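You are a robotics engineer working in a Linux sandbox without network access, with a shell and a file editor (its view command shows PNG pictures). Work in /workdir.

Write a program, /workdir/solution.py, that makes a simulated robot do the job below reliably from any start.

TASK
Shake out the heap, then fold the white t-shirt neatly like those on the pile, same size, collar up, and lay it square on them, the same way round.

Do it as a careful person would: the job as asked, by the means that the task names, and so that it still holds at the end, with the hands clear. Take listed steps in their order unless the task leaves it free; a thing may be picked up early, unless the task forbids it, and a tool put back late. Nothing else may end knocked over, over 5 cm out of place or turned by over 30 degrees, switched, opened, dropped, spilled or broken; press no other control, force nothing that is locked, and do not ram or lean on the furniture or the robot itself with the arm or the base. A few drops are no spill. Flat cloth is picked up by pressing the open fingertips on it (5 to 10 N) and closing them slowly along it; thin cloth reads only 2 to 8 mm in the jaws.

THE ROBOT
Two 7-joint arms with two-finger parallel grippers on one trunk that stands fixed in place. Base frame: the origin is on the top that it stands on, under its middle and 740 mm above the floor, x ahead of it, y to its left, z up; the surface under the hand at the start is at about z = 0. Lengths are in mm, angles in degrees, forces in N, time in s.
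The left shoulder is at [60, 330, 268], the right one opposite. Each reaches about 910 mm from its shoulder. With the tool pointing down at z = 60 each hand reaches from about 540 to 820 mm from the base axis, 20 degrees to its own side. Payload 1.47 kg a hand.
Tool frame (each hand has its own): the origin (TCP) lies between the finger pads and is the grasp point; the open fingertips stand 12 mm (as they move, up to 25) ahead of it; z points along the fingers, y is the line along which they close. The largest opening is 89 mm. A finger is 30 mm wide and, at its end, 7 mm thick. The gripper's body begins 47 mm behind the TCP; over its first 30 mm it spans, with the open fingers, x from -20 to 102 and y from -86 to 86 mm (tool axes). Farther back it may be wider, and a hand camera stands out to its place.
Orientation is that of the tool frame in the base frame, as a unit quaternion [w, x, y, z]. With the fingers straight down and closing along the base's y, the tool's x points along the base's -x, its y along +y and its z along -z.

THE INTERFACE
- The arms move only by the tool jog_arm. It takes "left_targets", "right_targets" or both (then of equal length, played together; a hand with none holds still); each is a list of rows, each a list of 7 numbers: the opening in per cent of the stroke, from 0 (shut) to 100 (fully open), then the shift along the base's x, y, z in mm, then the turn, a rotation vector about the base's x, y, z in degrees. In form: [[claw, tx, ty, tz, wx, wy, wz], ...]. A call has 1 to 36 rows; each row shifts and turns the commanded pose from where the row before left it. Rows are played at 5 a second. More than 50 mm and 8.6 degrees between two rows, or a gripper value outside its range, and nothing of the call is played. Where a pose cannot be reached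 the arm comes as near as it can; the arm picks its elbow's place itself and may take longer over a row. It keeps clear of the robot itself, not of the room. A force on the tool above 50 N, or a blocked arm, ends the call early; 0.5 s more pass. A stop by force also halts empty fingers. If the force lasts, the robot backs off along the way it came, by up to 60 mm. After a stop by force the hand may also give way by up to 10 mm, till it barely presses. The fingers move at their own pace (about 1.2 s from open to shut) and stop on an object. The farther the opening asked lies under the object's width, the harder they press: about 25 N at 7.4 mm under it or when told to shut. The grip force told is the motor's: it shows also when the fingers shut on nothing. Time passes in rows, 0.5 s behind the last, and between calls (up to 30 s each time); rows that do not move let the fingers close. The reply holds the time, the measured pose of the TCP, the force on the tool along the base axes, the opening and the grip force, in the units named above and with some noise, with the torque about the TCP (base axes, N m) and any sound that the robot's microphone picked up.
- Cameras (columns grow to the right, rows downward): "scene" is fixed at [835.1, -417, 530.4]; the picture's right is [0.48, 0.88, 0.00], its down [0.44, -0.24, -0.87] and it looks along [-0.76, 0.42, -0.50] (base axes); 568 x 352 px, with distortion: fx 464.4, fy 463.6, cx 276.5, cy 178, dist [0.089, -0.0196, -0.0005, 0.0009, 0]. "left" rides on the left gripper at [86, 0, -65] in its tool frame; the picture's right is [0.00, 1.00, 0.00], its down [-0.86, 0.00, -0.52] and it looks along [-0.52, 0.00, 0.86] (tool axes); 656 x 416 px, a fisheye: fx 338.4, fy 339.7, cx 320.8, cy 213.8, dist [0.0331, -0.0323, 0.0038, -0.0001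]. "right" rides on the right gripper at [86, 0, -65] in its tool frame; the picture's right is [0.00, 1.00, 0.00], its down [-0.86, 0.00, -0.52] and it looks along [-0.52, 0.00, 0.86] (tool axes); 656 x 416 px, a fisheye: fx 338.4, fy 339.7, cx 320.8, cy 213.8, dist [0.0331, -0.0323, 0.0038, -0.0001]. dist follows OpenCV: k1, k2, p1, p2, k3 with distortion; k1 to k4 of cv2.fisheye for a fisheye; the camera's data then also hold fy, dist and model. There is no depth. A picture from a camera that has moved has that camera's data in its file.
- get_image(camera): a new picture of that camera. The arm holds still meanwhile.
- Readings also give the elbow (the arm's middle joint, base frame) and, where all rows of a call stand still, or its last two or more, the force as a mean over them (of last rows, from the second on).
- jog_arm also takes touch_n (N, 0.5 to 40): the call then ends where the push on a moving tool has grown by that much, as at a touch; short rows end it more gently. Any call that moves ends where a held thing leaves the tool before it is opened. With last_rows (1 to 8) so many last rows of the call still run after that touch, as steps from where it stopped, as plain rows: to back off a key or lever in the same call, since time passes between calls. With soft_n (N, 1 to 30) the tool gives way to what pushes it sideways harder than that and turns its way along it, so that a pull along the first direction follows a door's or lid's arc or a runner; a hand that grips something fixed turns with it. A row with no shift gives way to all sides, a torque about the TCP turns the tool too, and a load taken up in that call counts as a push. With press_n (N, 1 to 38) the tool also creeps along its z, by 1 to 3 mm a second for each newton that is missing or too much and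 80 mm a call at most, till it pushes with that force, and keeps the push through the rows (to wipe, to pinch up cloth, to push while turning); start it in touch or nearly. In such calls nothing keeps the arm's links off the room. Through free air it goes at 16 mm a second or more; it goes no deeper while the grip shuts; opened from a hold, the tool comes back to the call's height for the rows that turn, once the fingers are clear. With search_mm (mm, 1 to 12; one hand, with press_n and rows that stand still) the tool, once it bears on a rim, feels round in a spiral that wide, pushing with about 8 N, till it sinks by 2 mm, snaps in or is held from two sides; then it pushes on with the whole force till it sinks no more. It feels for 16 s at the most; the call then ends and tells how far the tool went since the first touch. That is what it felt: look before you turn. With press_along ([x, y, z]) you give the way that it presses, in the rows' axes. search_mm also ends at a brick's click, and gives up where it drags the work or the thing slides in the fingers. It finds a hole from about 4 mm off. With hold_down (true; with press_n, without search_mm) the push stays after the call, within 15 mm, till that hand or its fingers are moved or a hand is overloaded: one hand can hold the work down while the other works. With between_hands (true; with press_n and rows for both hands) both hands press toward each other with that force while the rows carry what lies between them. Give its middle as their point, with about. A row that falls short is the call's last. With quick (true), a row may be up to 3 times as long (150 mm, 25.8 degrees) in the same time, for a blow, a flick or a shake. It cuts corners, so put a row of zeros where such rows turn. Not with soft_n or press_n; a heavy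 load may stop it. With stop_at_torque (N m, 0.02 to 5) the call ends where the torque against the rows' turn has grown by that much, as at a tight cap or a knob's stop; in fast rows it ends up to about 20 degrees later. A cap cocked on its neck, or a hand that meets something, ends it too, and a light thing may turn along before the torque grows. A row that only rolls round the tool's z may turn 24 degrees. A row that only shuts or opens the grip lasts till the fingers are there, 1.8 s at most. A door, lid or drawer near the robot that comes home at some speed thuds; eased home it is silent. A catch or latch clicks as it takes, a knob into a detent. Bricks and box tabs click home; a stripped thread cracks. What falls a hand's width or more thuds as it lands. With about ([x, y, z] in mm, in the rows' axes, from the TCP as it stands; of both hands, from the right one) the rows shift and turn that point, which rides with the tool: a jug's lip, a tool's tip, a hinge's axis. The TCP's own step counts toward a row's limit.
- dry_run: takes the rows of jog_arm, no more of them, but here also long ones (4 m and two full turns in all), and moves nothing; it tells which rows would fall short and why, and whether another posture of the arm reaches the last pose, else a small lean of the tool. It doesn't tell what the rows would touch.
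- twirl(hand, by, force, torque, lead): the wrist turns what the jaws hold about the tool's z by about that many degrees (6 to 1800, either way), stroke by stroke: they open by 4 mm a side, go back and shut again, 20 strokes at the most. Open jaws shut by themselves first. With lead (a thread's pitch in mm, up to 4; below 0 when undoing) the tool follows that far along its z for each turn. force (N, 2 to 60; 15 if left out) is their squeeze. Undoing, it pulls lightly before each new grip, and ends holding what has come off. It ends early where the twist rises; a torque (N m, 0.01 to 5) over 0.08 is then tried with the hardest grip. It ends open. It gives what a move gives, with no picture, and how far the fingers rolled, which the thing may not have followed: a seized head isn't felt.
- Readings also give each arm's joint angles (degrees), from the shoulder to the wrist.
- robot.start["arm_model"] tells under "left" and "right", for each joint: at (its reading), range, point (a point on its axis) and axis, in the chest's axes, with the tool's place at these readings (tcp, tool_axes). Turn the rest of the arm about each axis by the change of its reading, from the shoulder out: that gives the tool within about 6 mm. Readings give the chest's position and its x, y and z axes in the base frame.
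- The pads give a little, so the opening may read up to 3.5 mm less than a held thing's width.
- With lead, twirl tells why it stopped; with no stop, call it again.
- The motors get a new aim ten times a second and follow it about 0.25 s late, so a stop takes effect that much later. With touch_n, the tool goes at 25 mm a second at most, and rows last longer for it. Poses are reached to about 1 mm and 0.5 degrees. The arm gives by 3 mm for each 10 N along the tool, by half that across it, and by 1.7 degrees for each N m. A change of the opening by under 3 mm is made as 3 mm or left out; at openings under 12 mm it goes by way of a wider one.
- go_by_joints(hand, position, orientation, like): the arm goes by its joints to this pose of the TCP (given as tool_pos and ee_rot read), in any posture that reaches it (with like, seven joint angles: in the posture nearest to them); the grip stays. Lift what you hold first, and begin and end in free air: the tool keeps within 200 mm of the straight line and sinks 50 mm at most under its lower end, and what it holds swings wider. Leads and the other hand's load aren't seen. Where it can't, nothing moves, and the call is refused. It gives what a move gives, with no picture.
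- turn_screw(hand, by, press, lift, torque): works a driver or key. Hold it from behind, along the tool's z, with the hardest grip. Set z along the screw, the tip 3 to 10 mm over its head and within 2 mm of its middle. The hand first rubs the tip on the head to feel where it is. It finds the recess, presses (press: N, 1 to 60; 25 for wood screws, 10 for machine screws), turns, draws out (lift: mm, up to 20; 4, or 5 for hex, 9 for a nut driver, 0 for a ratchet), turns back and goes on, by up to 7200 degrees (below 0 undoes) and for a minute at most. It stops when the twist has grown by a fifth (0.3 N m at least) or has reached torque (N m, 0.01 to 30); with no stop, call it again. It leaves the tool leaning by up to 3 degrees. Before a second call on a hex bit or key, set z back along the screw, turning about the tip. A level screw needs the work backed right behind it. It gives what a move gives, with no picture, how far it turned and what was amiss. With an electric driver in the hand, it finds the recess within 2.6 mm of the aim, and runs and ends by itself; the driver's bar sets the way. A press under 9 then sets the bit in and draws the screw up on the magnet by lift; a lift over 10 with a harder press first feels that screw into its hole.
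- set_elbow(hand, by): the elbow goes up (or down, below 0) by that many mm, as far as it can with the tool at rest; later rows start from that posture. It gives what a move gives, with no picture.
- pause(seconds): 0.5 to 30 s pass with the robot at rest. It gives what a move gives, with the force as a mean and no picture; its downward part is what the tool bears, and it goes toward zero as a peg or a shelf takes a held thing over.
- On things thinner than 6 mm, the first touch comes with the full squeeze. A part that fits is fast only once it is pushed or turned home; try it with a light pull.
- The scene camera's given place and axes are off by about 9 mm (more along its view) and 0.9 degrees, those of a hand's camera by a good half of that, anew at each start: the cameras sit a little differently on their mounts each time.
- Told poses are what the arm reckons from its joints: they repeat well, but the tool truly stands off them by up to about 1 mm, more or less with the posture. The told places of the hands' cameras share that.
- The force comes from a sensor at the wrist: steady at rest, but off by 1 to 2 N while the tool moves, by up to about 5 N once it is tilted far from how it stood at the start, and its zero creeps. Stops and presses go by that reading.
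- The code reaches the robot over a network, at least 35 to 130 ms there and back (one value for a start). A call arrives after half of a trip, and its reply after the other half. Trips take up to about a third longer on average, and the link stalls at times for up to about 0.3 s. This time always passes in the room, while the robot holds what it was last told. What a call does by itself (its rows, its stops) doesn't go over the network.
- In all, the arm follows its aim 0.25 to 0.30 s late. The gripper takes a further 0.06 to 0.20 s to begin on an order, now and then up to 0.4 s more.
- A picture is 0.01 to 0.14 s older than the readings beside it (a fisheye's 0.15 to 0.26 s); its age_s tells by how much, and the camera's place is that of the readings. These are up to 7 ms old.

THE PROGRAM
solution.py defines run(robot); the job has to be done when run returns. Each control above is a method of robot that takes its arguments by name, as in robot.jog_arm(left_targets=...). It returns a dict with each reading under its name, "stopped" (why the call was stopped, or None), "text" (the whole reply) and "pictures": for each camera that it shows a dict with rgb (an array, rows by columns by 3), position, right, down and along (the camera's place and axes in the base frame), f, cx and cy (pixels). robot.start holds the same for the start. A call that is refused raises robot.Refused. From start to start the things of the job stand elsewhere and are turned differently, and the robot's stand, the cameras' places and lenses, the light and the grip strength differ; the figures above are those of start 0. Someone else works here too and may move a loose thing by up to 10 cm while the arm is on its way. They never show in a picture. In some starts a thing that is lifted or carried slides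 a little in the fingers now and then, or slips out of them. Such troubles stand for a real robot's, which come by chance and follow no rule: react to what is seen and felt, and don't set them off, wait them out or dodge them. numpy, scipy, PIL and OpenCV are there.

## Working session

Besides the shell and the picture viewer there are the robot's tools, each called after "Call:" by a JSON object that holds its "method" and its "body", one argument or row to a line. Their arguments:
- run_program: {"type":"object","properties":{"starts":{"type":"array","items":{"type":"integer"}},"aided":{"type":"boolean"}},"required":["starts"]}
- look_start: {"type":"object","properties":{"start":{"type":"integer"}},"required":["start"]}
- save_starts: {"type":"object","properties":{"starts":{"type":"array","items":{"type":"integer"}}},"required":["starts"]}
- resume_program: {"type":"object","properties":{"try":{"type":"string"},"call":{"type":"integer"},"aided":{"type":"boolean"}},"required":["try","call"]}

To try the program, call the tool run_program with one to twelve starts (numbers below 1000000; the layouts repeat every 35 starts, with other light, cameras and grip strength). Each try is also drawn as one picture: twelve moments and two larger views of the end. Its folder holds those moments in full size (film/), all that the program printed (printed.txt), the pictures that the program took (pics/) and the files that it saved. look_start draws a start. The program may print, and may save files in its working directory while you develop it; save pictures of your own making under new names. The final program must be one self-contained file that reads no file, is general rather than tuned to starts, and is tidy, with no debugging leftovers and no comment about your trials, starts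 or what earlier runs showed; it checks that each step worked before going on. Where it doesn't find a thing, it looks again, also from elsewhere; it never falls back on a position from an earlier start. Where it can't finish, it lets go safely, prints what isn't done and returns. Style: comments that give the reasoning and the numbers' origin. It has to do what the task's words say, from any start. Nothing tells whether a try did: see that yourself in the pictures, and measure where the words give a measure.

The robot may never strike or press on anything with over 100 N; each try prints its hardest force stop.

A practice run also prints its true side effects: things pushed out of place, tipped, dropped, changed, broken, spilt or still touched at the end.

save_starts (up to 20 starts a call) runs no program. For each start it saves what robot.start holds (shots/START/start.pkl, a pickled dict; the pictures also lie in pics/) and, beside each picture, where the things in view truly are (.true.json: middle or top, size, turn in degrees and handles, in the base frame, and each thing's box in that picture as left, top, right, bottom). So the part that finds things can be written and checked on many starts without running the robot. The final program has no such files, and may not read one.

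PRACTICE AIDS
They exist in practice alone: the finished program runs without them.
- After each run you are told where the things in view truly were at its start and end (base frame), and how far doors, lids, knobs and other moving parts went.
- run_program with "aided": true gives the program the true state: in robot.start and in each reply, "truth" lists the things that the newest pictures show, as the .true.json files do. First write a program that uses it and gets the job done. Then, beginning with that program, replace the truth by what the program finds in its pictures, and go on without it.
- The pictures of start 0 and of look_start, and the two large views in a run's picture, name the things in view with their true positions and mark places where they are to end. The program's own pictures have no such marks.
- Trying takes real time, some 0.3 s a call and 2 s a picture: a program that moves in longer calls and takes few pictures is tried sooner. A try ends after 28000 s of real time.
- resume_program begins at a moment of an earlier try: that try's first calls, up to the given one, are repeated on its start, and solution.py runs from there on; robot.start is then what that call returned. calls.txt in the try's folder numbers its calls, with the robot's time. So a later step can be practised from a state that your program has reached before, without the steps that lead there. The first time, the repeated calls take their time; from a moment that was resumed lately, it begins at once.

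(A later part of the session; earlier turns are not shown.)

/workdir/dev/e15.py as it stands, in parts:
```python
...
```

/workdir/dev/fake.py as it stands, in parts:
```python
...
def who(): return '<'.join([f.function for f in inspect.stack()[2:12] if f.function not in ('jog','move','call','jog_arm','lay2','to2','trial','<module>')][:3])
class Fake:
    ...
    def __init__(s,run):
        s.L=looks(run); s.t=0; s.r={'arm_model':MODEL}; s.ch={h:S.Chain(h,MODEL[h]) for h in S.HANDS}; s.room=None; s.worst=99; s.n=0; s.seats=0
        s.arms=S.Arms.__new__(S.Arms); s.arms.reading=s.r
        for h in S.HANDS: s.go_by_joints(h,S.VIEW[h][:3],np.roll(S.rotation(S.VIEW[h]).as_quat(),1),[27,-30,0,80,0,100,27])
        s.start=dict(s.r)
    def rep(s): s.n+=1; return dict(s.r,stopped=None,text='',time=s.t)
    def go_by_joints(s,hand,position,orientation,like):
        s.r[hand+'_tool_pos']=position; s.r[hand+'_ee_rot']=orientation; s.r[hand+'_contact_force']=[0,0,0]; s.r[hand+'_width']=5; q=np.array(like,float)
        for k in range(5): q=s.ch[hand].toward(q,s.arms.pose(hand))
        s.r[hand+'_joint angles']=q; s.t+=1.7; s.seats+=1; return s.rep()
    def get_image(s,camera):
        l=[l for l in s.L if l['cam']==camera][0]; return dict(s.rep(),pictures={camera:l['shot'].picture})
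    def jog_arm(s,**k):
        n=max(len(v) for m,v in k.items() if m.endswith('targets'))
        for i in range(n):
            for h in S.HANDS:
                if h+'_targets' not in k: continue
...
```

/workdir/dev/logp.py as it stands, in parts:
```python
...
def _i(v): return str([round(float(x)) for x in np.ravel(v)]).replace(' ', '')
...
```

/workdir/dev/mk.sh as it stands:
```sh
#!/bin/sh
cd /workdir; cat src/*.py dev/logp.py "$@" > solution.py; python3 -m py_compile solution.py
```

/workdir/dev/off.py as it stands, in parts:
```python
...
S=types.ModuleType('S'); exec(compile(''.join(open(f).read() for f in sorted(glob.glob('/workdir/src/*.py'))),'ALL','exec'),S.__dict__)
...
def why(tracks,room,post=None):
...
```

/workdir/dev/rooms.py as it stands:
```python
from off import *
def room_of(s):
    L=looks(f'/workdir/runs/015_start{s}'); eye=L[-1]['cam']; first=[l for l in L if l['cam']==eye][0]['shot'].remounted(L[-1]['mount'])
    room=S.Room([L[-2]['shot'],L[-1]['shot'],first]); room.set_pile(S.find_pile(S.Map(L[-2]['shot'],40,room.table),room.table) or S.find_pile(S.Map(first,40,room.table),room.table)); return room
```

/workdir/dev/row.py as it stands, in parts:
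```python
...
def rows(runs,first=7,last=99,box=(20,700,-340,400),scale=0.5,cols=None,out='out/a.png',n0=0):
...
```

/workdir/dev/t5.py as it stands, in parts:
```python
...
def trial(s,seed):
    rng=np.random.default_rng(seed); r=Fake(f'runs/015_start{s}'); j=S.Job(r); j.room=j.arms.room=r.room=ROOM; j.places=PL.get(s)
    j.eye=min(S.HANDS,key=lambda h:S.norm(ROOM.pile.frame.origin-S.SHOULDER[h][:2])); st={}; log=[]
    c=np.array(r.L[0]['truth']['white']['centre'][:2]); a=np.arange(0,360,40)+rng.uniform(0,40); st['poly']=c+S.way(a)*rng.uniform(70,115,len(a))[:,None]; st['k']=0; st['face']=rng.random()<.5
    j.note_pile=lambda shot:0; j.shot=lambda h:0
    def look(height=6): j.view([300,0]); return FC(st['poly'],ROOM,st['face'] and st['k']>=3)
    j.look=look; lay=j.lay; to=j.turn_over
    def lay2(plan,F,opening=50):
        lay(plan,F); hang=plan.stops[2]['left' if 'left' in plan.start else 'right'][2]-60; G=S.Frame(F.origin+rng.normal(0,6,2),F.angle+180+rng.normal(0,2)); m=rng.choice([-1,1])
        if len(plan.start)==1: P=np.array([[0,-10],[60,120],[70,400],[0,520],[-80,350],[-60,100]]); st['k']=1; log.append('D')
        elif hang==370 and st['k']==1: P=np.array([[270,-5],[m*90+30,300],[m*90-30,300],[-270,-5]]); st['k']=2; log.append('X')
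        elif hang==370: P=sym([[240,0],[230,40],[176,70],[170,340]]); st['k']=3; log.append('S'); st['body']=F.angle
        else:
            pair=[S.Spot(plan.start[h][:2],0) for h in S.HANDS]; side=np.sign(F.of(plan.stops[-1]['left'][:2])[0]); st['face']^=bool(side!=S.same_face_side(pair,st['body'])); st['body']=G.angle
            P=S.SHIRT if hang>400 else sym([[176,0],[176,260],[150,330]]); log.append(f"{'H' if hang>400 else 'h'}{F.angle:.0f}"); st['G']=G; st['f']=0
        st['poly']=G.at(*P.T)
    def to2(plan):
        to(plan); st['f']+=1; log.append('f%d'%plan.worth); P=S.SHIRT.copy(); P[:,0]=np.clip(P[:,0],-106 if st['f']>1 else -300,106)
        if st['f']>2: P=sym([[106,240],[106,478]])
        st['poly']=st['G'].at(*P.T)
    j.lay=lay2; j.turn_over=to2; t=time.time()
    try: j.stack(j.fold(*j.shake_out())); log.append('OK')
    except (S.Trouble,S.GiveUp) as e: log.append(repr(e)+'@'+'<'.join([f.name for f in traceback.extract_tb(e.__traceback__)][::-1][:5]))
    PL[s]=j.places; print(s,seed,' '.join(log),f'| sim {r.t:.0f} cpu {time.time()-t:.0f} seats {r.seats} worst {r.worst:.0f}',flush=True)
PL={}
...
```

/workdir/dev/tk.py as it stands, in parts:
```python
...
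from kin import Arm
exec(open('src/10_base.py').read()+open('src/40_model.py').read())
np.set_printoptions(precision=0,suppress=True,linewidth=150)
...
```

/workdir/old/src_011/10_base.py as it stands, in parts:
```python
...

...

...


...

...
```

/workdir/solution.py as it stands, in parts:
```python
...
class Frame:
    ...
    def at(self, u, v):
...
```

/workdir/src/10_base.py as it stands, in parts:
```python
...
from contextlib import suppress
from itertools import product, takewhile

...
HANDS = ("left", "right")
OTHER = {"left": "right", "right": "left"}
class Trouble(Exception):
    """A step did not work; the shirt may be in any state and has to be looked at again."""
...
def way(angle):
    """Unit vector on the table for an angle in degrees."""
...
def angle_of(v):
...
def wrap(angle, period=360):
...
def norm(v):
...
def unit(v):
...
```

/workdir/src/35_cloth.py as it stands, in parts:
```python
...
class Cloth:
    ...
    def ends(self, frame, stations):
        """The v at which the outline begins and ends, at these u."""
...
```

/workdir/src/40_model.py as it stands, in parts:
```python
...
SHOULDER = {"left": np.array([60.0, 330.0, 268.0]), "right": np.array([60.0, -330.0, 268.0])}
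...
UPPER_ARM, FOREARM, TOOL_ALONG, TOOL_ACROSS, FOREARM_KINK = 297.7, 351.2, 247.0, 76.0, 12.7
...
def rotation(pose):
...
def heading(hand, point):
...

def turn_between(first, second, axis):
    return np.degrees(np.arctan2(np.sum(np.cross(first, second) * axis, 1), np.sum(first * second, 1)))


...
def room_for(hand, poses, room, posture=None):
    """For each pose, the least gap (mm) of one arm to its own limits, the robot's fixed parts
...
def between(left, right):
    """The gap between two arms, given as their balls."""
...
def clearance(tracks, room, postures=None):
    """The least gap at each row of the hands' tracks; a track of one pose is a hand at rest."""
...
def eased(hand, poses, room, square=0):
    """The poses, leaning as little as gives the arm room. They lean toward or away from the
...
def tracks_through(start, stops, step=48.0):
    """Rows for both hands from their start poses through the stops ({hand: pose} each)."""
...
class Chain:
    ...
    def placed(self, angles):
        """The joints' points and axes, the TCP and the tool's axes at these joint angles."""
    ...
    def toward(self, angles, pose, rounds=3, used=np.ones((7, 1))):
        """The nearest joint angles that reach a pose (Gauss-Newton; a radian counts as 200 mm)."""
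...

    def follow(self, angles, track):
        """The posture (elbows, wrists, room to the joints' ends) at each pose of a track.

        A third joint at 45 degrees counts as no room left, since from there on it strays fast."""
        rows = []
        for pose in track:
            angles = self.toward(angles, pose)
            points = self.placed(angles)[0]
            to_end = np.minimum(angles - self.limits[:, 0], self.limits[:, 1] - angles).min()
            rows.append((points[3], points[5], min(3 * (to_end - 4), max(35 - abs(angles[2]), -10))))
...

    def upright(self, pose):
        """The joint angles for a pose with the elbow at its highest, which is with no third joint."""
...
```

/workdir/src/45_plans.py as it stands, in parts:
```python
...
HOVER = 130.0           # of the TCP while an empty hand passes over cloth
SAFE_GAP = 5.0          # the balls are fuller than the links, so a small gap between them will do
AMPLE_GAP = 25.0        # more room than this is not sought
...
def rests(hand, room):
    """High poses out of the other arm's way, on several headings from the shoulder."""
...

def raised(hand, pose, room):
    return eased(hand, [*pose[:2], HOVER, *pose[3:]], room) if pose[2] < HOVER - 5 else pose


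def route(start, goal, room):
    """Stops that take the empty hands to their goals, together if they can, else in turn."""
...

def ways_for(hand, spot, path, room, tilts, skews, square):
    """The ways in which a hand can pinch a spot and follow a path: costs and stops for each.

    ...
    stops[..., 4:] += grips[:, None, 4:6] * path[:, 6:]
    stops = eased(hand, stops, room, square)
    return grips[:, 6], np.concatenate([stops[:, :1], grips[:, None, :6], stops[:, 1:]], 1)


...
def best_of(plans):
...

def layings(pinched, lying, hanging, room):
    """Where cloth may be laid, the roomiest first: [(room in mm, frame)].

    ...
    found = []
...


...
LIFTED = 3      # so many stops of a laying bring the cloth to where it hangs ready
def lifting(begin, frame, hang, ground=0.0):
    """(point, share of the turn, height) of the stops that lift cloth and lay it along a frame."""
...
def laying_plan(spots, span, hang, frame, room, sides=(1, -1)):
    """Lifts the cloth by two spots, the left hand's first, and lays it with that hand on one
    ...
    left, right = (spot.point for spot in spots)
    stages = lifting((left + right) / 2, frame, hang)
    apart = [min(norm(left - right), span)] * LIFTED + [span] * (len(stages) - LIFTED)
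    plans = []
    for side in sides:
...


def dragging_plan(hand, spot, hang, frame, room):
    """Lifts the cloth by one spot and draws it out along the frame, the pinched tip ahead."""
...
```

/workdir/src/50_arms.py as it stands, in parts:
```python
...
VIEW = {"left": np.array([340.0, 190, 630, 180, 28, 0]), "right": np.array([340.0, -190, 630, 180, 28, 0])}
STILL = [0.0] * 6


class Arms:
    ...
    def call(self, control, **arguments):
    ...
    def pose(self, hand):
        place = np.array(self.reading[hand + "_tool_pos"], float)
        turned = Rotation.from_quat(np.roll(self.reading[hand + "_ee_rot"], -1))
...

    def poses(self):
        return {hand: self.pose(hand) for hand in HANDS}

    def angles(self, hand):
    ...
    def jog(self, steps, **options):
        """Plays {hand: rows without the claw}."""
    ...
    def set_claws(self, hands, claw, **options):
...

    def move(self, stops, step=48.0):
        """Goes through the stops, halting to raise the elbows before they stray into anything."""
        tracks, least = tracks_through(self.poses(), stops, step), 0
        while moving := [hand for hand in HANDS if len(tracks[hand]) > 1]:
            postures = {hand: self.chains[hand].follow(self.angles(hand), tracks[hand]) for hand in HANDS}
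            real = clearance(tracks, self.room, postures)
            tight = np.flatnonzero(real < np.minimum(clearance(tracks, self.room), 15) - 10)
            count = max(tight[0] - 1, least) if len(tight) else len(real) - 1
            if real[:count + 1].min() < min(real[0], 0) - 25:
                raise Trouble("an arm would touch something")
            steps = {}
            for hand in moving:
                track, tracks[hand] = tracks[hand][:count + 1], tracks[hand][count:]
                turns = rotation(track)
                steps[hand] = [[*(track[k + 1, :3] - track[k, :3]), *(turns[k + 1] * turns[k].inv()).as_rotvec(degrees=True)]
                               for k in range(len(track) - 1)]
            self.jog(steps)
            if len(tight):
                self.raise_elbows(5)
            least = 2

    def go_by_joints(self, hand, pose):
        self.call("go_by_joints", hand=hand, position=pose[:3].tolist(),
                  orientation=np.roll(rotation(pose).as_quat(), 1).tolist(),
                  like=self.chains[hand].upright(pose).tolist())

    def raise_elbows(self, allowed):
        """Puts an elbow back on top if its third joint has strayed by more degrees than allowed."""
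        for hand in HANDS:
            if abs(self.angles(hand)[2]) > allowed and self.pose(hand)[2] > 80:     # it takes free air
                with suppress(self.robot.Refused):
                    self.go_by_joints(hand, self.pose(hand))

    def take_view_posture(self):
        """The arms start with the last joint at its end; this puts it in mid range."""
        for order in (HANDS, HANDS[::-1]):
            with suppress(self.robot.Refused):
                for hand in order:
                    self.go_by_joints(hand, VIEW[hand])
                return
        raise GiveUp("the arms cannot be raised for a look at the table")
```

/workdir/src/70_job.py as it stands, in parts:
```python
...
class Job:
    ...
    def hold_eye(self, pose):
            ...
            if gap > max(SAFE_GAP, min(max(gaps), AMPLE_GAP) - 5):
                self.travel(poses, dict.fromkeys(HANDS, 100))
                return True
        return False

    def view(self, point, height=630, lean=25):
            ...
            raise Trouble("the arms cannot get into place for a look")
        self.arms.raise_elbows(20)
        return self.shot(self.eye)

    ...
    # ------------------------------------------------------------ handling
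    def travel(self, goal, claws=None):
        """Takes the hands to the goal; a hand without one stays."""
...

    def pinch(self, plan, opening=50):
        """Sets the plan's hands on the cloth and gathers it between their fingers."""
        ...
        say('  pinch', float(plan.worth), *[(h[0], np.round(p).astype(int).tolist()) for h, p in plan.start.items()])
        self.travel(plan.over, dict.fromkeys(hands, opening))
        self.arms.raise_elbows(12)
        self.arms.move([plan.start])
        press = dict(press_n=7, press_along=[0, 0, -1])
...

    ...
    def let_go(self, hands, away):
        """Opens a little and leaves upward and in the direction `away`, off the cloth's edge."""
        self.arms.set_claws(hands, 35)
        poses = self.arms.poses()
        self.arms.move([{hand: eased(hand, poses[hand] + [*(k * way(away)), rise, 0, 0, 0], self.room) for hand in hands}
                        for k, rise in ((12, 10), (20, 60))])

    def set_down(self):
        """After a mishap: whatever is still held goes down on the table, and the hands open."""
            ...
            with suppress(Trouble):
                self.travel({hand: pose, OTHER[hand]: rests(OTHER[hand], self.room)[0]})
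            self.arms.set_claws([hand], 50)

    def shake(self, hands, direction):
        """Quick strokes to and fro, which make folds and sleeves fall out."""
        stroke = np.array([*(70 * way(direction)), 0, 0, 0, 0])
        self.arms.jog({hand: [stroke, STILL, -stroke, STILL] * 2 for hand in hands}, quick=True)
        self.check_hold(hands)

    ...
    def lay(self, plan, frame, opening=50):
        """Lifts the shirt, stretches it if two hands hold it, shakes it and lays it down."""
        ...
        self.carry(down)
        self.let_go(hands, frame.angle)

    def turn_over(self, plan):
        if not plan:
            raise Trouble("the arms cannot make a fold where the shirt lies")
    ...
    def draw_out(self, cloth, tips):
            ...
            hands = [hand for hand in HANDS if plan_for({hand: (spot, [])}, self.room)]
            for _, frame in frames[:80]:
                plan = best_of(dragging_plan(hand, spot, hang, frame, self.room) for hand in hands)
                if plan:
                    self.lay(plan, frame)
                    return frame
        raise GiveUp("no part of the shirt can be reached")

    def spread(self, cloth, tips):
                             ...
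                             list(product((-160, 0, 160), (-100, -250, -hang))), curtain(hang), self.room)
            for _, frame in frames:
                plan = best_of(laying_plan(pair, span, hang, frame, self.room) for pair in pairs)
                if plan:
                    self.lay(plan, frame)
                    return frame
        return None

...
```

```bash
cd /workdir && export OMP_NUM_THREADS=1 OPENBLAS_NUM_THREADS=1; python3 - <<'E'
p='src/45_plans.py'; s=open(p).read()
s=s.replace('''    stops = eased(hand, stops, room, square)
    return grips[:, 6], np''','''    stops = eased(hand, stops, room, square)
    costs = grips[:, 6] + 0.3 * np.maximum(norm(stops[..., 4:]).max(1) - 30, 0)
    return costs, np''')
s=s.replace('''def layings(''','''def best_laying(frames, planner, count=6):
    """Weighs room for the cloth against room for the arms; gives (plan, frame) or None."""
    tried = ((spare, planner(frame), frame) for spare, frame in frames)
    found = list(islice((item for item in tried if item[1]), count))
    return max(found, key=lambda item: 0.5 * min(item[0], 25) + item[1].worth)[1:] if found else None


def layings(''')
open(p,'w').write(s)
p='src/10_base.py'; s=open(p).read()
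s=s.replace("from itertools import product, takewhile","from itertools import islice, product, takewhile")
open(p,'w').write(s)
p='src/70_job.py'; s=open(p).read()
s=s.replace('''            for _, frame in frames[:80]:
                plan = best_of(dragging_plan(hand, spot, hang, frame, self.room) for hand in hands)
                if plan:
                    self.lay(plan, frame)
                    return frame
''','''            found = best_laying(frames[:80], lambda frame: best_of(
                dragging_plan(hand, spot, hang, frame, self.room) for hand in hands))
            if found:
                return self.lay(*found)
''')
s=s.replace('''            for _, frame in frames:
                plan = best_of(laying_plan(pair, span, hang, frame, self.room) for pair in pairs)
                if plan:
                    self.lay(plan, frame)
                    return frame
''','''            found = best_laying(frames, lambda frame: best_of(
                laying_plan(pair, span, hang, frame, self.room) for pair in pairs), 12)
            if found:
                return self.lay(*found)
''')
s=s.replace('''        self.let_go(hands, frame.angle)

''','''        self.let_go(hands, frame.angle)
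        return frame

''')
s=s.replace('''        stroke = np.array([*(70 * way(direction)), 0, 0, 0, 0])
''','''        poses = self.arms.poses()
        stroke = max((np.array([*(length * way(direction)), 0, 0, 0, 0]) for length in (70, -70)),
                     key=lambda shift: min(SAFE_GAP, clearance(
                         tracks_through(poses, [{hand: poses[hand] + shift for hand in hands}]), self.room).min()))
''')
open(p,'w').write(s)
p='dev/t5.py'; s=open(p).read()
s=s.replace("        st['poly']=G.at(*P.T)\n    def to2","        st['poly']=G.at(*P.T); return F\n    def to2")
open(p,'w').write(s)
E
(timeout 560 python3 dev/t5.py 33 22 5 0 4 > out/t5a.txt 2>&1 &  timeout 560 python3 dev/t5.py 6 30 10 27 > out/t5b.txt 2>&1; wait); cut -c1-290 out/t5a.txt out/t5b.txt | sed 's/, /,/g'
```

```text
   tight travel<pinch<lay 1/2 -11 plan 11 ['-11 l:room:elb@0/2'] [[271,196,338,195,2,14],[300,0,630,180,29,5]] [[32,-39,8,132,-7,94,53],[70,-6,0,62,-26,107,59]]
   tight travel<pinch<lay 1/2 -24 plan 22 ['-24 l:room:elb@0/2'] [[232,175,286,199,12,13],[300,0,630,180,29,5]] [[46,-49,10,147,-10,85,72],[70,-6,0,62,-26,107,59]]
33 0 D X S H120 H240 f17 f22 f15 OK | sim 317 cpu 15 seats 54 worst -24
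   tight let_go<lay<spread 1/2 -12 plan 45 ['-12 r:room:elb@0/2'] [[224,74,66,163,0,0],[224,-466,66,230,-7,6]] [[71,-14,-15,162,-7,31,45],[-7,-33,-39,170,-27,49,-70]]
   tight let_go<lay<spread 0/1 -27 plan 37 ['-27 r:room:elb@0/2'] [[220,74,91,163,0,0],[220,-466,91,230,-9,8]] [[70,-19,-14,161,-7,38,46],[-6,-36,-38,167,-24,59,-71]]
33 1 D X S H120 H240 f16 f16 f16 OK | sim 318 cpu 9 seats 54 worst -27
22 0 D X S H0 f12 f16 f-19 OK | sim 223 cpu 11 seats 23 worst -7
22 1 D X S H0 H0 H0 H0 f18 f10 f-13 OK | sim 309 cpu 9 seats 32 worst -4
5 0 D X S H280 f5 f15 f14 OK | sim 256 cpu 15 seats 36 worst 0
5 1 D X S H280 f5 f20 f5 OK | sim 242 cpu 6 seats 29 worst 5
0 0 D X S H120 Trouble('an arm would touch something')@move<travel<pinch<lay<lay2 | sim 147 cpu 11 seats 24 worst 5
   tight travel<pinch<lay 1/2 -23 plan 10 ['-23 l:room:elb@0/2'] [[248,196,312,207,7,14],[300,0,630,180,29,5]] [[38,-46,8,141,-9,90,71],[70,-6,0,62,-26,107,59]]
0 1 D X S H120 H240 f17 f16 f16 OK | sim 314 cpu 8 seats 52 worst -23
4 0 D X S H280 f5 f16 f14 OK | sim 254 cpu 14 seats 34 worst 0
4 1 D X S H280 f5 f20 f5 OK | sim 258 cpu 6 seats 37 worst 5
   tight carry<stretch<lay 0/1 -13 plan -13 ['-13 r:mast:wr@0/2'] [[481,443,430,32,0,0],[67,96,430,262,0,-6]] [[0,-5,-14,89,-1,96,-162],[70,-1,19,84,0,103,7]]
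   tight shake<lay<spread 2/8 -13 plan -13 ['-13 r:mast:wr@0/2'] [[481,443,430,32,0,0],[67,96,430,262,0,-6]] [[-1,-5,-13,89,-1,96,-162],[69,-1,20,84,1,103,7]]
   tight shake<lay<spread 6/8 -13 plan -13 ['-13 r:mast:wr@0/2'] [[481,443,430,32,0,0],[67,96,430,262,0,-6]] [[-1,-5,-13,89,-1,96,-162],[67,-1,22,84,1,103,7]]
6 0 D X S D X S S D X S D X S S D X Trouble('the shirt does not come to lie flat')@shake_out<trial | sim 501 cpu 115 seats 56 worst -13
   tight carry<stretch<lay 0/1 -13 plan -13 ['-13 r:mast:wr@0/2'] [[481,443,430,83,0,0],[67,96,430,262,0,-6]] [[-3,-5,-11,89,-1,96,-112],[70,-1,19,84,0,103,6]]
   tight shake<lay<spread 2/8 -13 plan -13 ['-13 r:mast:wr@0/2'] [[481,443,430,83,0,0],[67,96,430,262,0,-6]] [[-4,-5,-10,89,-1,96,-112],[68,-1,20,84,1,103,6]]
   tight shake<lay<spread 6/8 -13 plan -13 ['-13 r:mast:wr@0/2'] [[481,443,430,83,0,0],[67,96,430,262,0,-6]] [[-4,-5,-10,89,-1,96,-112],[67,-1,22,84,1,103,6]]
6 1 D X S S D X S D X S S D X S D X Trouble('the shirt does not come to lie flat')@shake_out<trial | sim 507 cpu 114 seats 56 worst -13
   tight carry<stretch<lay 0/1 -9 plan -9 ['-9 r:room:b-@0/2'] [[356,441,430,240,0,0],[703,27,430,352,30,19]] [[1,-29,-14,109,-7,99,47],[47,32,-31,58,24,58,-153]]
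   tight pinch<lay<spread 0/7 -24 plan -24 ['-24 l:pile:fin+@0/2'] [[243,409,29,279,2,-14],[565,140,29,211,0,0]] [[-29,-23,-4,178,21,32,48],[43,59,1,61,-1,61,12]]
30 0 D X S D X S H230 f-1 f3 f11 OK | sim 341 cpu 53 seats 40 worst -24
   tight carry<stretch<lay 0/1 -9 plan -9 ['-9 r:room:b-@0/2'] [[356,441,430,119,0,0],[703,27,430,351,30,19]] [[25,-33,-28,109,-15,101,-64],[18,30,16,59,-8,56,-139]]
30 1 D X S S H230 h270 H230 f0 f13 f11 OK | sim 340 cpu 35 seats 47 worst -9
10 0 D X S H280 H80 f19 f10 f8 OK | sim 289 cpu 16 seats 42 worst -5
10 1 D X S H280 H80 f17 f5 f7 OK | sim 273 cpu 7 seats 35 worst -5
   tight shake<lay<spread 0/8 -39 plan -3 ['-39 r:limit@0/2[550,369,430,310,39,68]'] [[43,185,430,212,-1,24],[550,369,430,310,39,68]] [[71,-39,12,114,5,128,113],[57,87,13,-16,0,31,-83]]
   tight carry<lay<spread 3/15 -44 plan 35 ['-44 r:limit@0/2[564,332,350,310,33,43]'] [[56,147,350,212,0,0],[564,332,350,310,33,43]] [[72,-59,9,139,8,100,110],[54,86,7,-17,-7,57,-78]]
   tight carry<lay<spread 4/15 -53 plan 41 ['-53 r:limit@0/2[574,305,320,310,30,38]'] [[66,120,320,212,0,-2],[574,305,320,310,30,38]] [[72,-58,9,144,8,91,109],[53,88,7,-20,-6,64,-80]]
   tight carry<lay<spread 5/15 -58 plan 35 ['-58 r:limit@0/2[583,278,290,310,27,32]'] [[76,93,290,212,1,-5],[583,278,290,310,27,32]] [[71,-55,10,149,9,81,108],[51,89,8,-22,-6,71,-82]]
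   tight carry<lay<spread 6/15 -58 plan 31 ['-58 r:limit@0/2[593,251,259,310,24,27]'] [[86,66,259,212,1,-7],[593,251,259,310,24,27]] [[71,-51,11,153,9,71,107],[49,90,8,-22,-6,76,-84]]
   tight let_go<lay<spread 1/2 -62 plan 24 ['-62 r:limit@0/2[675,25,66,310,8,5]'] [[168,-159,66,212,0,0],[675,25,66,310,8,5]] [[63,20,15,121,-8,40,115],[32,102,9,-23,-8,92,-101]]
   tight let_go<lay<spread 0/1 -77 plan 16 ['-77 r:limit@0/2[677,22,91,310,10,6]'] [[169,-163,91,212,0,0],[677,22,91,310,10,6]] [[62,18,16,119,-7,44,115],[32,103,9,-28,-8,93,-102]]
27 0 D X S H230 f4 Trouble('no clear way for the arms')@travel<hold_eye<view<look<fold | sim 159 cpu 41 seats 18 worst -77
   tight shake<lay<spread 0/8 -39 plan -3 ['-39 r:limit@0/2[550,369,430,361,38,68]'] [[43,185,430,189,-1,24],[550,369,430,361,38,68]] [[8,-61,34,112,11,135,39],[59,86,24,-16,-10,31,-136]]
   tight shake<lay<spread 4/8 -39 plan -3 ['-39 r:limit@0/2[550,369,430,361,38,68]'] [[43,185,430,189,-1,24],[550,369,430,361,38,68]] [[8,-61,34,112,11,135,39],[59,87,23,-16,-9,31,-136]]
   tight carry<lay<spread 3/6 -44 plan 35 ['-44 r:limit@0/2[564,332,350,361,33,43]'] [[56,147,350,189,0,0],[564,332,350,361,33,43]] [[10,-79,26,135,30,119,40],[56,85,15,-17,-15,57,-130]]
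   tight carry<lay<spread 4/6 -53 plan 28 ['-53 r:limit@0/2[574,305,320,361,30,38]'] [[66,120,320,189,0,1],[574,305,320,361,30,38]] [[8,-79,32,138,34,115,40],[55,87,16,-20,-15,64,-132]]
   tight carry<lay<spread 5/6 -58 plan 16 ['-58 r:limit@0/2[583,278,290,361,27,32]'] [[76,93,290,189,0,2],[583,278,290,361,27,32]] [[6,-78,39,139,39,111,40],[53,89,16,-22,-15,70,-134]]
27 1 D X S H230 H230 f-6 Trouble('no clear way for the arms')@travel<hold_eye<view<look<fold | sim 203 cpu 23 seats 26 worst -58
```

```bash
cd /workdir && export OMP_NUM_THREADS=1 OPENBLAS_NUM_THREADS=1; python3 - <<'E'
p='src/40_model.py'; s=open(p).read()
a=s.index("    def upright(self, pose):")
s=s[:a]+'''    def angles_for(self, pose, third=0.0):
        """The joint angles for a pose, given the third; with none, the elbow is at its highest."""
        out, mirror = heading(self.hand, pose), np.sign(SHOULDER[self.hand][1])
        guess = np.array([-mirror * out, -20, third, 110, 0, 70, mirror * (pose[3] - 180 - out)])
        return self.toward(guess, pose, 15, 1 - np.eye(7)[:, [2]])
'''
open(p,'w').write(s)
p='src/50_arms.py'; s=open(p).read()
s=s.replace("def go_by_joints(self, hand, pose):","def go_by_joints(self, hand, pose, third=0.0):").replace(".upright(pose)",".angles_for(pose, third)")
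open(p,'w').write(s)
E
cat > dev/e17.py <<'E'
def run(robot):
    j=Job(robot); A=j.arms; A.take_view_posture()
    def go(h,p,third=0.0):
        p=np.array(p,float); t=A.reading['time']; q0=A.angles(h); like=A.chains[h].angles_for(p,third)
        try:
            A.go_by_joints(h,p,third); print(h,_i(p),'dt',round(A.reading['time']-t,1),'dq',int(np.abs(like-q0).max()),'err',_i(A.angles(h)-like),_i(A.pose(h)-p),A.reading['stopped'])
        except robot.Refused as e: print(h,_i(p),'REFUSED',str(e)[:330])
    go('left',[380,330,520,180,5,0]); go('right',[300,0,630,180,29,5]); go('right',[400,-100,130,270,0,0]); go('right',[400,-100,130,270,0,0],20); go('right',[400,-100,130,270,0,0],-20)
    go('right',[400,-100,60,270,0,0]); go('right',[400,-100,60,270,0,0],12); go('right',[200,-50,130,100,0,0]); go('right',[330,-620,130,200,0,0]); go('right',[150,80,130,330,0,0])
    go('right',[380,-330,520,180,5,0]);
    print(_i(A.angles('right')))
    for p in ([380,330,520,180,5,0],):
        print(robot.dry_run(right_targets=[[100,0,600,0,0,0,0]])['text'][:200])
    go('left',[380,-250,520,180,5,0])
E
dev/mk.sh dev/e17.py
```

```text
(no output)
```

Call:
{"method": "run_program", "body": {
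  "starts": [1],
  "aided": true
}}

```text
start 1: the program ran to its end; ended at 35 s after 15 calls; force stops 0; side effects: none; picture: runs/016_start1/film.png
truly, at the start (base frame, mm): white t-shirt middle [386.0, -70.0, 36.0], its own corners (two of the hem, then the upper outer ends) [[399.0, -139.0, 2.0], [369.0, -94.0, 2.0], [384.0, 38.0, 1.0], [463.0, -97.0, 11.0]], the middle of its top edge [393.0, -32.0, 40.0], 16% lying open; folded grey t-shirt middle [398.0, -379.0, 31.0], turned 90.0 degrees; folded black t-shirt middle [401.0, -370.0, 10.0], turned 87.0 degrees
truly, at the end (base frame, mm): white t-shirt middle [365.0, -62.0, 32.0], its own corners (two of the hem, then the upper outer ends) [[352.0, -135.0, 2.0], [342.0, -81.0, 2.0], [392.0, 51.0, 1.0], [431.0, -116.0, 12.0]], the middle of its top edge [402.0, -24.0, 21.0], 17% lying open
left [380,330,520,180,5,0] dt 1.6 dq 39 err [0,0,0,0,0,0,0] [0,0,0,0,0,0] None
right [300,0,630,180,29,5] dt 1.3 dq 28 err [-3,0,3,0,1,0,0] [-1,1,-1,0,0,0] None
right [400,-100,130,270,0,0] dt 3.1 dq 114 err [5,0,-5,0,0,0,0] [0,-1,0,0,0,0] None
right [400,-100,130,270,0,0] dt 1.2 dq 24 err [9,0,-9,0,-1,0,1] [0,0,0,0,0,0] None
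right [400,-100,130,270,0,0] dt 1.3 dq 30 err [-2,0,2,0,0,0,0] [0,0,0,0,0,0] None
right [400,-100,60,270,0,0] dt 1.2 dq 17 err [0,0,0,0,0,0,0] [0,0,0,0,0,0] None
right [400,-100,60,270,0,0] dt 1.1 dq 12 err [1,0,-1,0,0,0,0] [0,0,0,0,0,0] None
right [200,-50,130,100,0,0] dt 4.6 dq 197 err [-3,0,3,0,1,0,-1] [0,0,0,0,0,0] None
right [330,-620,130,200,0,0] dt 4.9 dq 209 err [8,0,-8,0,-1,0,1] [0,0,0,0,0,0] None
right [150,80,130,330,0,0] dt 3.4 dq 117 err [-17,0,17,0,0,0,0] [0,0,0,0,0,0] None
right [380,-330,520,180,5,0] dt 3.0 dq 72 err [0,0,0,0,0,0,0] [0,0,0,0,0,0] None
[0,-23,0,91,0,107,0]
right hand would fall short: row 1 (row 1: the arm is stretched; short by 201.0 mm and 0.0 degrees; no clear posture reaches the last pose from here)
left [380,-250,520,180,5,0] REFUSED it found no way there; nothing moved
```

```bash
cd /workdir && export OMP_NUM_THREADS=1 OPENBLAS_NUM_THREADS=1; python3 - <<'E'
p='src/40_model.py'; s=open(p).read()
s=s.replace('''def turn_between(''','''def pose_of(hand, place, turned):
    """The inverse of `rotation`, for a TCP at this place."""
    tool = turned.apply([0, 0, 1])
    lean = unit(tool[:2]) * np.degrees(np.arccos(np.clip(-tool[2], -1, 1)))
    yaw = -angle_of((rotation([0, 0, 0, 0, *lean]).inv() * turned).apply([1, 0, 0]))
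    middle = heading(hand, place - TOOL_ALONG * tool) + 180
    return np.array([*place, middle + wrap(yaw - middle), *lean])


def turn_between(''')
a=s.index("    def follow(self, angles, track):"); b=s.index("    def angles_for(")
s=s[:a]+'''    def posture(self, series):
        """The elbows, wrists and room to the joints' ends for a series of joint angles.

        A third joint at 35 degrees counts as no room left, since from there on it strays fast."""
        points = np.array([self.placed(angles)[0] for angles in series])
        to_end = np.minimum(series - self.limits[:, 0], self.limits[:, 1] - series).min(1)
        return points[:, 3], points[:, 5], np.minimum(3 * (to_end - 4), np.maximum(35 - np.abs(series[:, 2]), -10))

    def follow(self, angles, track):
        """The postures along a track of rows."""
        return self.posture(np.array(list(accumulate(track, self.toward, initial=angles))[1:]))

    def sweep(self, begin, end):
        """The poses and postures on the way from one set of joint angles to another."""
        series = np.linspace(begin, end, 3 + int(np.abs((end - begin)[:6]).max() / 7 + abs(end[6] - begin[6]) / 30))
        poses = [pose_of(self.hand, tcp, Rotation.from_matrix(tool)) for *_, tcp, tool in map(self.placed, series)]
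        return np.array(poses), self.posture(series)

'''+s[b:]
open(p,'w').write(s)
p='src/10_base.py'; s=open(p).read()
s=s.replace("from itertools import islice,","from functools import cache\nfrom heapq import heappop, heappush\nfrom itertools import accumulate, islice,")
open(p,'w').write(s)

p='src/45_plans.py'; s=open(p).read()
a=s.index("def raised("); b=s.index("def ways_for(")
s=s[:a]+'''def route(chains, angles, begin, goal, room, refused):
    """Moves by the joints, [(hand, pose)], that take the hands in turn from their poses to their
    goals, if need be by way of higher poses and rests. An A* search; gives None without a way."""
    poses = {hand: [begin[hand], goal[hand], *rests(hand, room),
                    *eased(hand, [[*pose[:2], max(pose[2], 330), *pose[3:]] for pose in (begin[hand], goal[hand])], room)]
             for hand in HANDS}
    places = {hand: [angles[hand]] + [chains[hand].angles_for(pose) for pose in poses[hand][1:]] for hand in HANDS}
    there = {hand: np.abs(goal[hand] - begin[hand]).max() < 3 for hand in HANDS}

    def seconds(hand, a, b):
        return 0 if a == b or there[hand] and (a, b) == (0, 1) else 1 + np.abs(places[hand][a] - places[hand][b]).max() / 50

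    @cache
    def swept(hand, a, b):
        track, posture = chains[hand].sweep(places[hand][a], places[hand][b])
        gaps, balls = room_for(hand, track, room, posture)
        # go_by_joints would seek another way if this one strayed 200 mm or sank by 50.
        strays = norm(track[:, :3] - np.linspace(track[0, :3], track[-1, :3], len(track)))
        lowest = min(track[0, 2], track[-1, 2])
        return np.minimum.reduce([gaps, 190 - strays, track[:, 2] - max(lowest - 45, min(lowest, HOVER) - 20)]), balls

    queue, seen = [(0, 0, (0, 0), ())], set()
    while queue:
        _, cost, state, moves = heappop(queue)
        if not any(seconds(hand, k, 1) for hand, k in zip(HANDS, state)):
            return [(hand, poses[hand][k]) for hand, k in moves]
        if state not in seen:
            seen.add(state)
            for side, hand in enumerate(HANDS):
                standing = swept(OTHER[hand], state[1 - side], state[1 - side])[1][:1]
                for k in range(1, len(poses[hand])):
                    gaps, balls = swept(hand, state[side], k)
                    gaps = np.minimum(gaps, between(balls, standing))
                    lack = min(AMPLE_GAP, gaps[0], gaps[-1] if k == 1 else np.inf) - gaps.min()
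                    if gaps.min() > min(0, gaps[0]) - 12 and (hand, *poses[hand][k]) not in refused:
                        after = (k, state[1]) if side == 0 else (state[0], k)
                        spent = cost + seconds(hand, state[side], k) + (max(lack, 0) / 8) ** 2
                        left = sum(seconds(other, j, 1) for other, j in zip(HANDS, after))
                        heappush(queue, (spent + left, spent, after, (*moves, (hand, k))))
    return None


'''+s[b:]
s=s.replace('''    stages = lifting((left + right) / 2, frame, hang)
''','''    stages = lifting((left + right) / 2, frame, hang)
    stages.insert(LIFTED, stages[LIFTED - 1])       # there it is stretched
''')
open(p,'w').write(s)

p='src/50_arms.py'; s=open(p).read()
a=s.index("        place = np.array(self.reading[hand + \"_tool_pos\"]"); b=s.index("    def poses(self):")
s=s[:a]+'''        return pose_of(hand, np.array(self.reading[hand + "_tool_pos"], float),
                       Rotation.from_quat(np.roll(self.reading[hand + "_ee_rot"], -1)))

'''+s[b:]
a=s.index("    def move("); b=s.index("    def take_view_posture")
s=s[:a]+'''    def move(self, stops, step=48.0):
        """Goes through the stops by rows, halting to reset the elbows before they stray into anything."""
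        tracks, least = tracks_through(self.poses(), stops, step), 0
        while moving := [hand for hand in HANDS if len(tracks[hand]) > 1]:
            wanted = np.minimum(clearance(tracks, self.room), 15) - 10
            if least:
                self.reset_elbows(tracks, wanted)
            gaps = clearance(tracks, self.room, self.postures(tracks))
            tight = np.flatnonzero(gaps < wanted)
            count, least = max(tight[0] - 1, least) if len(tight) else len(gaps) - 1, 2
            if gaps[:count + 1].min() < min(gaps[0], 0) - 20:
                raise Trouble("an arm would touch something")
            steps = {}
            for hand in moving:
                track, tracks[hand] = tracks[hand][:count + 1], tracks[hand][count:]
                steps[hand] = [[*(b - a)[:3], *(rotation(b) * rotation(a).inv()).as_rotvec(degrees=True)]
                               for a, b in zip(track, track[1:])]
            self.jog(steps)

    def postures(self, tracks):
        return {hand: self.chains[hand].follow(self.angles(hand), tracks[hand]) for hand in HANDS}

    def reset_elbows(self, tracks, wanted):
        """Swings the elbows to where the coming rows, most of all the next ones, get the wanted gaps."""
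        def lack(postures):
            return np.maximum(wanted - clearance(tracks, self.room, postures), 0) @ 0.85 ** np.arange(len(wanted))

        for hand in HANDS:
            chain, pose, postures = self.chains[hand], self.pose(hand), self.postures(tracks)
            lacks = {third: lack({**postures, hand: chain.follow(chain.angles_for(pose, third), tracks[hand])})
                     for third in (0, -12, 12, -24, 24)}
            third = min(lacks, key=lacks.get)
            if lacks[third] < 0.7 * lack(postures) and pose[2] > 55:        # it takes free air
                with suppress(self.robot.Refused):
                    self.go_by_joints(hand, pose, third)

    def go_by_joints(self, hand, pose, third=0.0):
        reply = self.call("go_by_joints", hand=hand, position=pose[:3].tolist(),
                          orientation=np.roll(rotation(pose).as_quat(), 1).tolist(),
                          like=self.chains[hand].angles_for(pose, third).tolist())
        if reply["stopped"]:
            raise Trouble(f"a move ended early ({reply['stopped']})")

    def travel(self, goal):
        """Takes the hands through free air to {hand: pose}, where their elbows are on top."""
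        refused = set()
        while len(refused) < 4:
            begin = self.poses()
            moves = route(self.chains, {hand: self.angles(hand) for hand in HANDS}, begin, goal, self.room, refused)
            if moves is None:
                break
            try:
                for hand, pose in moves:
                    self.go_by_joints(hand, pose)
                return
            except self.robot.Refused:
                refused.add((hand, *pose))
        raise Trouble("no clear way for the arms")

'''+s[b:]
open(p,'w').write(s)

p='src/70_job.py'; s=open(p).read()
a=s.index("    def travel("); b=s.index("    def pinch(")
s=s[:a]+s[b:]
s=s.replace('''                self.travel(poses, dict.fromkeys(HANDS, 100))
''','''                self.arms.travel(poses)
                if self.arms.claw[self.eye] < 100:      # wide open, the fingers hide least
                    self.arms.set_claws([self.eye], 100)
''')
s=s.replace("        self.arms.raise_elbows(20)\n","")
s=s.replace('''        self.travel(plan.over, dict.fromkeys(hands, opening))
        self.arms.raise_elbows(12)
''','''        self.arms.travel(plan.over)
        self.arms.set_claws(hands, opening)
''')
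s=s.replace("self.travel({hand: pose,","self.arms.travel({hand: pose,")
s=s.replace("for k, rise in ((12, 10), (20, 60))])","for k, rise in ((12, 10), (20, 95))])")
open(p,'w').write(s)

p='dev/fake.py'; s=open(p).read()
a=s.index("    def go_by_joints"); b=s.index("    def get_image")
s=s[:a]+'''    def go_by_joints(s,hand,position,orientation,like):
        q0=s.r.get(hand+'_joint angles'); same=q0 is not None and np.linalg.norm(np.subtract(position,s.r[hand+'_tool_pos']))<2
        s.r[hand+'_tool_pos']=position; s.r[hand+'_ee_rot']=orientation; s.r[hand+'_contact_force']=[0,0,0]; s.r[hand+'_width']=5; q=np.array(like,float)
        for k in range(5): q=s.ch[hand].toward(q,s.arms.pose(hand))
        if s.room:
            tr,po=s.ch[hand].sweep(q0,q); o=S.OTHER[hand]; T={hand:tr,o:s.arms.pose(o)[None]}; P={hand:po,o:s.ch[o].follow(s.r[o+'_joint angles'],T[o])}; g=S.clearance(T,s.room,P).min()
            if g<min(s.worst,-8): print('   tightJ',who(),round(g),why(T,s.room,P)[:1],q0.round(),q.round())
            s.worst=min(s.worst,g); s.t+=0.8+np.abs(q-q0).max()/50; s.seats+=same; s.trips+=not same
        s.r[hand+'_joint angles']=q; return s.rep()
'''+s[b:]
s=s.replace("s.seats=0","s.seats=0; s.trips=0")
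open(p,'w').write(s)
p='dev/t5.py'; s=open(p).read()
s=s.replace("seats {r.seats}","seats {r.seats} trips {r.trips}")
open(p,'w').write(s)
E
(timeout 560 python3 dev/t5.py 33 22 5 0 4 > out/t5a.txt 2>&1 &  timeout 560 python3 dev/t5.py 10 30 27 6:0 > out/t5b.txt 2>&1; wait); cut -c1-290 out/t5a.txt out/t5b.txt | sed 's/, /,/g'
```

```text
33 0 D X S H120 H240 f17 f22 f15 OK | sim 238 cpu 19 seats 4 trips 37 worst -5
   tight let_go<lay<spread 1/2 -20 plan 35 ['-20 l:room:elb@1/2'] [[141,130,126,187,-3,5],[235,-401,126,187,-22,8]] [[46,-44,23,168,18,62,60],[-3,-28,-19,159,-8,73,-21]]
33 1 D X S H120 H240 f16 f16 f16 OK | sim 242 cpu 12 seats 6 trips 37 worst -20
22 0 D X S H0 f12 f16 f-19 OK | sim 206 cpu 16 seats 5 trips 33 worst -7
   tightJ go_by_joints<travel<hold_eye -11 ['-11 l:mast:cam@1/15'] [ 74. -72.  41. 177.  20.  66.  -6.] [  0. -23.  -0.  91.  -0. 107.   0.]
22 1 D X S H0 H0 H0 H0 f18 f10 f-13 OK | sim 285 cpu 12 seats 3 trips 45 worst -11
5 0 D X S H280 f5 f15 f14 OK | sim 216 cpu 20 seats 7 trips 33 worst 5
5 1 D X S H280 f5 f20 f5 OK | sim 211 cpu 10 seats 4 trips 35 worst 5
0 0 D X S H120 H240 f15 f22 f15 OK | sim 237 cpu 21 seats 6 trips 35 worst 5
0 1 D Trouble('an arm would touch something')@move<let_go<lay<lay2<spread | sim 45 cpu 3 seats 0 trips 6 worst 9
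4 0 D X S H280 f5 f16 f14 OK | sim 222 cpu 22 seats 7 trips 36 worst 6
4 1 D X S H280 H80 f15 f0 f5 OK | sim 242 cpu 11 seats 5 trips 42 worst 2
10 0 D X S H280 H80 f19 f10 f8 OK | sim 238 cpu 21 seats 5 trips 37 worst 3
10 1 D X S H280 H80 f17 f5 f7 OK | sim 231 cpu 10 seats 3 trips 37 worst 4
   tightJ go_by_joints<travel<hold_eye -9 ['-9 pair:fl-fin-@3/14'] [ 64.  43.  14.  74. -11.  65.  59.] [  0. -23.  -0.  91.  -0. 107.   0.]
30 0 D X S H230 f2 f8 f14 OK | sim 222 cpu 48 seats 5 trips 43 worst -9
30 1 D X Trouble('no clear way for the arms')@travel<hold_eye<view<look<shake_out | sim 51 cpu 13 seats 0 trips 8 worst 3
   tightJ go_by_joints<travel<hold_eye -8 ['-8 r:room:b+@6/20'] [   1.  -44.   -6.  177.   -8.   29. -145.] [ 35. -23.   0.  91.   0. 107.   0.]
27 0 D X S H230 f4 f9 f13 OK | sim 218 cpu 56 seats 5 trips 41 worst -8
27 1 D X Trouble('no clear way for the arms')@travel<hold_eye<view<look<shake_out | sim 53 cpu 13 seats 1 trips 8 worst 2
6 0 D X S D X S H20 H240 f-2 f-7 Trouble('the arms cannot make a fold where the shirt lies')@turn_over<to2<fold<trial | sim 286 cpu 76 seats 6 trips 49 worst -4
```

```bash
cd /workdir && export OMP_NUM_THREADS=1 OPENBLAS_NUM_THREADS=1; python3 - <<'E'
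p='src/50_arms.py'; s=open(p).read()
s=s.replace('''        """Goes through the stops by rows, halting to reset the elbows before they stray into anything."""
        tracks, least = tracks_through(self.poses(), stops, step), 0
        while moving := [hand for hand in HANDS if len(tracks[hand]) > 1]:
''','''        """Goes through the stops by rows, halting to reset the elbows before they stray into anything.

        That takes free air, so the way back up from a low end is looked at as well."""
        moving, start, least = list(stops[-1]), self.poses(), 0
        rows = len(tracks_through(start, stops, step)[moving[0]]) - 1
        back_up = {hand: eased(hand, [*pose[:2], max(pose[2], HOVER), *pose[3:]], self.room) for hand, pose in stops[-1].items()}
        tracks = tracks_through(start, [*stops, back_up], step)
        while rows:
''')
s=s.replace('''            count, least = max(tight[0] - 1, least) if len(tight) else len(gaps) - 1, 2
''','''            high = np.min([tracks[hand][:, 2] for hand in moving], 0) > FREE_AIR
            halts = np.flatnonzero(high[:tight[0]]) if len(tight) else []
            count = min(max(halts[-1], least), rows) if len(halts) else rows if not len(tight) or not high[:rows].any() else min(rows, max(least, high.argmax()))
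            rows, least = rows - count, 2
''')
s=s.replace("pose[2] > 55:        # it takes free air","pose[2] > FREE_AIR:")
s=s.replace("STILL = [0.0] * 6\n","STILL = [0.0] * 6\nFREE_AIR = 55.0     # a TCP this high has its fingertips over spread cloth\n")
open(p,'w').write(s)
E
sed -n '/def move/,/def postures/p' src/50_arms.py
```

```text
    def move(self, stops, step=48.0):
        """Goes through the stops by rows, halting to reset the elbows before they stray into anything.

        That takes free air, so the way back up from a low end is looked at as well."""
        moving, start, least = list(stops[-1]), self.poses(), 0
        rows = len(tracks_through(start, stops, step)[moving[0]]) - 1
        back_up = {hand: eased(hand, [*pose[:2], max(pose[2], HOVER), *pose[3:]], self.room) for hand, pose in stops[-1].items()}
        tracks = tracks_through(start, [*stops, back_up], step)
        while rows:
            wanted = np.minimum(clearance(tracks, self.room), 15) - 10
            if least:
                self.reset_elbows(tracks, wanted)
            gaps = clearance(tracks, self.room, self.postures(tracks))
            tight = np.flatnonzero(gaps < wanted)
            high = np.min([tracks[hand][:, 2] for hand in moving], 0) > FREE_AIR
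            halts = np.flatnonzero(high[:tight[0]]) if len(tight) else []
            count = min(max(halts[-1], least), rows) if len(halts) else rows if not len(tight) or not high[:rows].any() else min(rows, max(least, high.argmax()))
            rows, least = rows - count, 2
            if gaps[:count + 1].min() < min(gaps[0], 0) - 20:
                raise Trouble("an arm would touch something")
            steps = {}
            for hand in moving:
                track, tracks[hand] = tracks[hand][:count + 1], tracks[hand][count:]
                steps[hand] = [[*(b - a)[:3], *(rotation(b) * rotation(a).inv()).as_rotvec(degrees=True)]
                               for a, b in zip(track, track[1:])]
            self.jog(steps)

    def postures(self, tracks):
```

```bash
cd /workdir && export OMP_NUM_THREADS=1 OPENBLAS_NUM_THREADS=1; python3 - <<'E'
p='src/50_arms.py'; s=open(p).read()
a=s.index("            high = np.min("); b=s.index("            rows, least = rows - count, 2")
s=s[:a]+'''            halts = [k for k in range(least, rows) if all(tracks[hand][k, 2] > FREE_AIR for hand in moving)]
            count = max((k for k in halts if k < tight[0]), default=halts[0]) if halts and len(tight) else rows
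'''+s[b:]
open(p,'w').write(s)
E
cat > dev/t7.py <<'E'
# debug a failing route
import sys; sys.argv=sys.argv[:1]+sys.argv[1:]
exec(open('dev/t5.py').read().split("PL={}")[0]); PL={}
old=S.route
def spy(chains,angles,begin,goal,room,refused):
    r=old(chains,angles,begin,goal,room,refused)
    if r is None:
        print('begin',{h:begin[h].round().tolist() for h in S.HANDS},{h:angles[h].round().tolist() for h in S.HANDS},'goal',{h:goal[h].round().tolist() for h in S.HANDS})
        for h in S.HANDS:
            o=S.OTHER[h]
            for p in [goal[h],*S.rests(h,room),S.eased(h,[*begin[h][:2],330,*begin[h][3:]],room)]:
                tr,po=chains[h].sweep(angles[h],chains[h].angles_for(p)); T={h:tr,o:begin[o][None]}; P={h:po,o:chains[o].follow(angles[o],T[o])}
                print('  ',h,p.round().tolist(),why(T,room,P)[:2],'stray',S.norm(tr[:,:3]-np.linspace(tr[0,:3],tr[-1,:3],len(tr))).max().round(),'low',tr[:,2].min().round())
    return r
S.route=spy
s,seed=map(int,sys.argv[1].split(':')); ROOM=room_of(s); trial(s,seed)
E
(python3 dev/t7.py 30:1 > out/t5a.txt 2>&1 & python3 dev/t7.py 0:1 > out/t5b.txt 2>&1; wait);  cut -c1-290 out/t5a.txt out/t5b.txt | sed 's/, /,/g;s/\.0//g'
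```

```text
begin {'left': [616,124,126,148,0,0],'right': [346,-344,126,326,18,-1]} {'left': [20,29,0,94,-0,56,-12],'right': [10,-45,-21,176,-26,31,-133]} goal {'left': [300,0,630,180,29,-5],'right': [322,
   left [300,0,630,180,29,-5] [] stray 104 low 126
   left [380,330,520,180,5,0] [] stray 68 low 126
   left [369,247,520,165,5,-1] [] stray 59 low 126
   left [361,439,520,200,5,2] [] stray 94 low 126
   left [286,556,520,225,4,4] [] stray 144 low 126
   left [322,146,520,145,4,-3] [] stray 63 low 126
   left [169,631,520,250,2,5] [] stray 209 low 126
   left [616,124,330,148,0,0] [] stray 13 low 126
   right [322,-146,520,215,4,3] ['-39 r:room:b+@7/19'] stray 97 low 126
   right [369,-247,520,195,5,1] ['-77 r:room:b+@9/19'] stray 86 low 126
   right [322,-146,520,215,4,3] ['-39 r:room:b+@7/19'] stray 97 low 126
   right [346,-344,330,326,24,-1] ['-17 r:room:fin-@3/8'] stray 29 low 126
30 1 D X Trouble('no clear way for the arms')@travel<hold_eye<view<look<shake_out | sim 51 cpu 12 seats 0 trips 8 worst 3
0 1 D X S H120 H240 f17 f16 f16 OK | sim 243 cpu 19 seats 8 trips 35 worst 6
```

```bash
cd /workdir && export OMP_NUM_THREADS=1 OPENBLAS_NUM_THREADS=1; python3 - <<'E'
p='src/45_plans.py'; s=open(p).read()
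a=s.index("    poses = {hand: [begin[hand], goal[hand], *rests(hand, room),"); b=s.index("    places = {hand:")
s=s[:a]+'''    poses = {hand: [begin[hand], goal[hand], *rests(hand, room), *detours(hand, begin[hand], goal[hand], room)]
             for hand in HANDS}
'''+s[b:]
s=s.replace('''def route(chains''','''def detours(hand, begin, goal, room):
    """Poses by way of which a hand may go: on the straight line, and above or inward of its ends."""
    poses = [*np.linspace(begin, goal, 4)[1:3]]
    for pose in (begin, goal):
        poses += [[*pose[:2], max(pose[2], 330), *pose[3:]],
                  [*(pose[:2] + [400, 0]) / 2, max(pose[2], 200), pose[3], 0, 0]]
    poses = eased(hand, poses, room)
    return poses[room_for(hand, poses, room)[0] > 0]


def route(chains''')
s=s.replace("if need be by way of higher poses and rests. An A*","if need be by way of detours and rests. An A*")
open(p,'w').write(s)
E
(timeout 560 python3 dev/t7.py 30:1 > out/t5a.txt 2>&1 & timeout 560 python3 dev/t7.py 27:1 > out/t5b.txt 2>&1; wait);  cut -c1-290 out/t5a.txt out/t5b.txt | sed 's/, /,/g;s/\.0//g'; dev/mk.sh dev/e15.py
```

```text
30 1 D X S S H230 f2 f-3 f12 OK | sim 251 cpu 51 seats 7 trips 46 worst 3
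27 1 D X S S H230 h270 H230 Trouble('the arms cannot make a fold where the shirt lies')@turn_over<to2<fold_side<fold<trial | sim 222 cpu 67 seats 5 trips 36 worst 0
```

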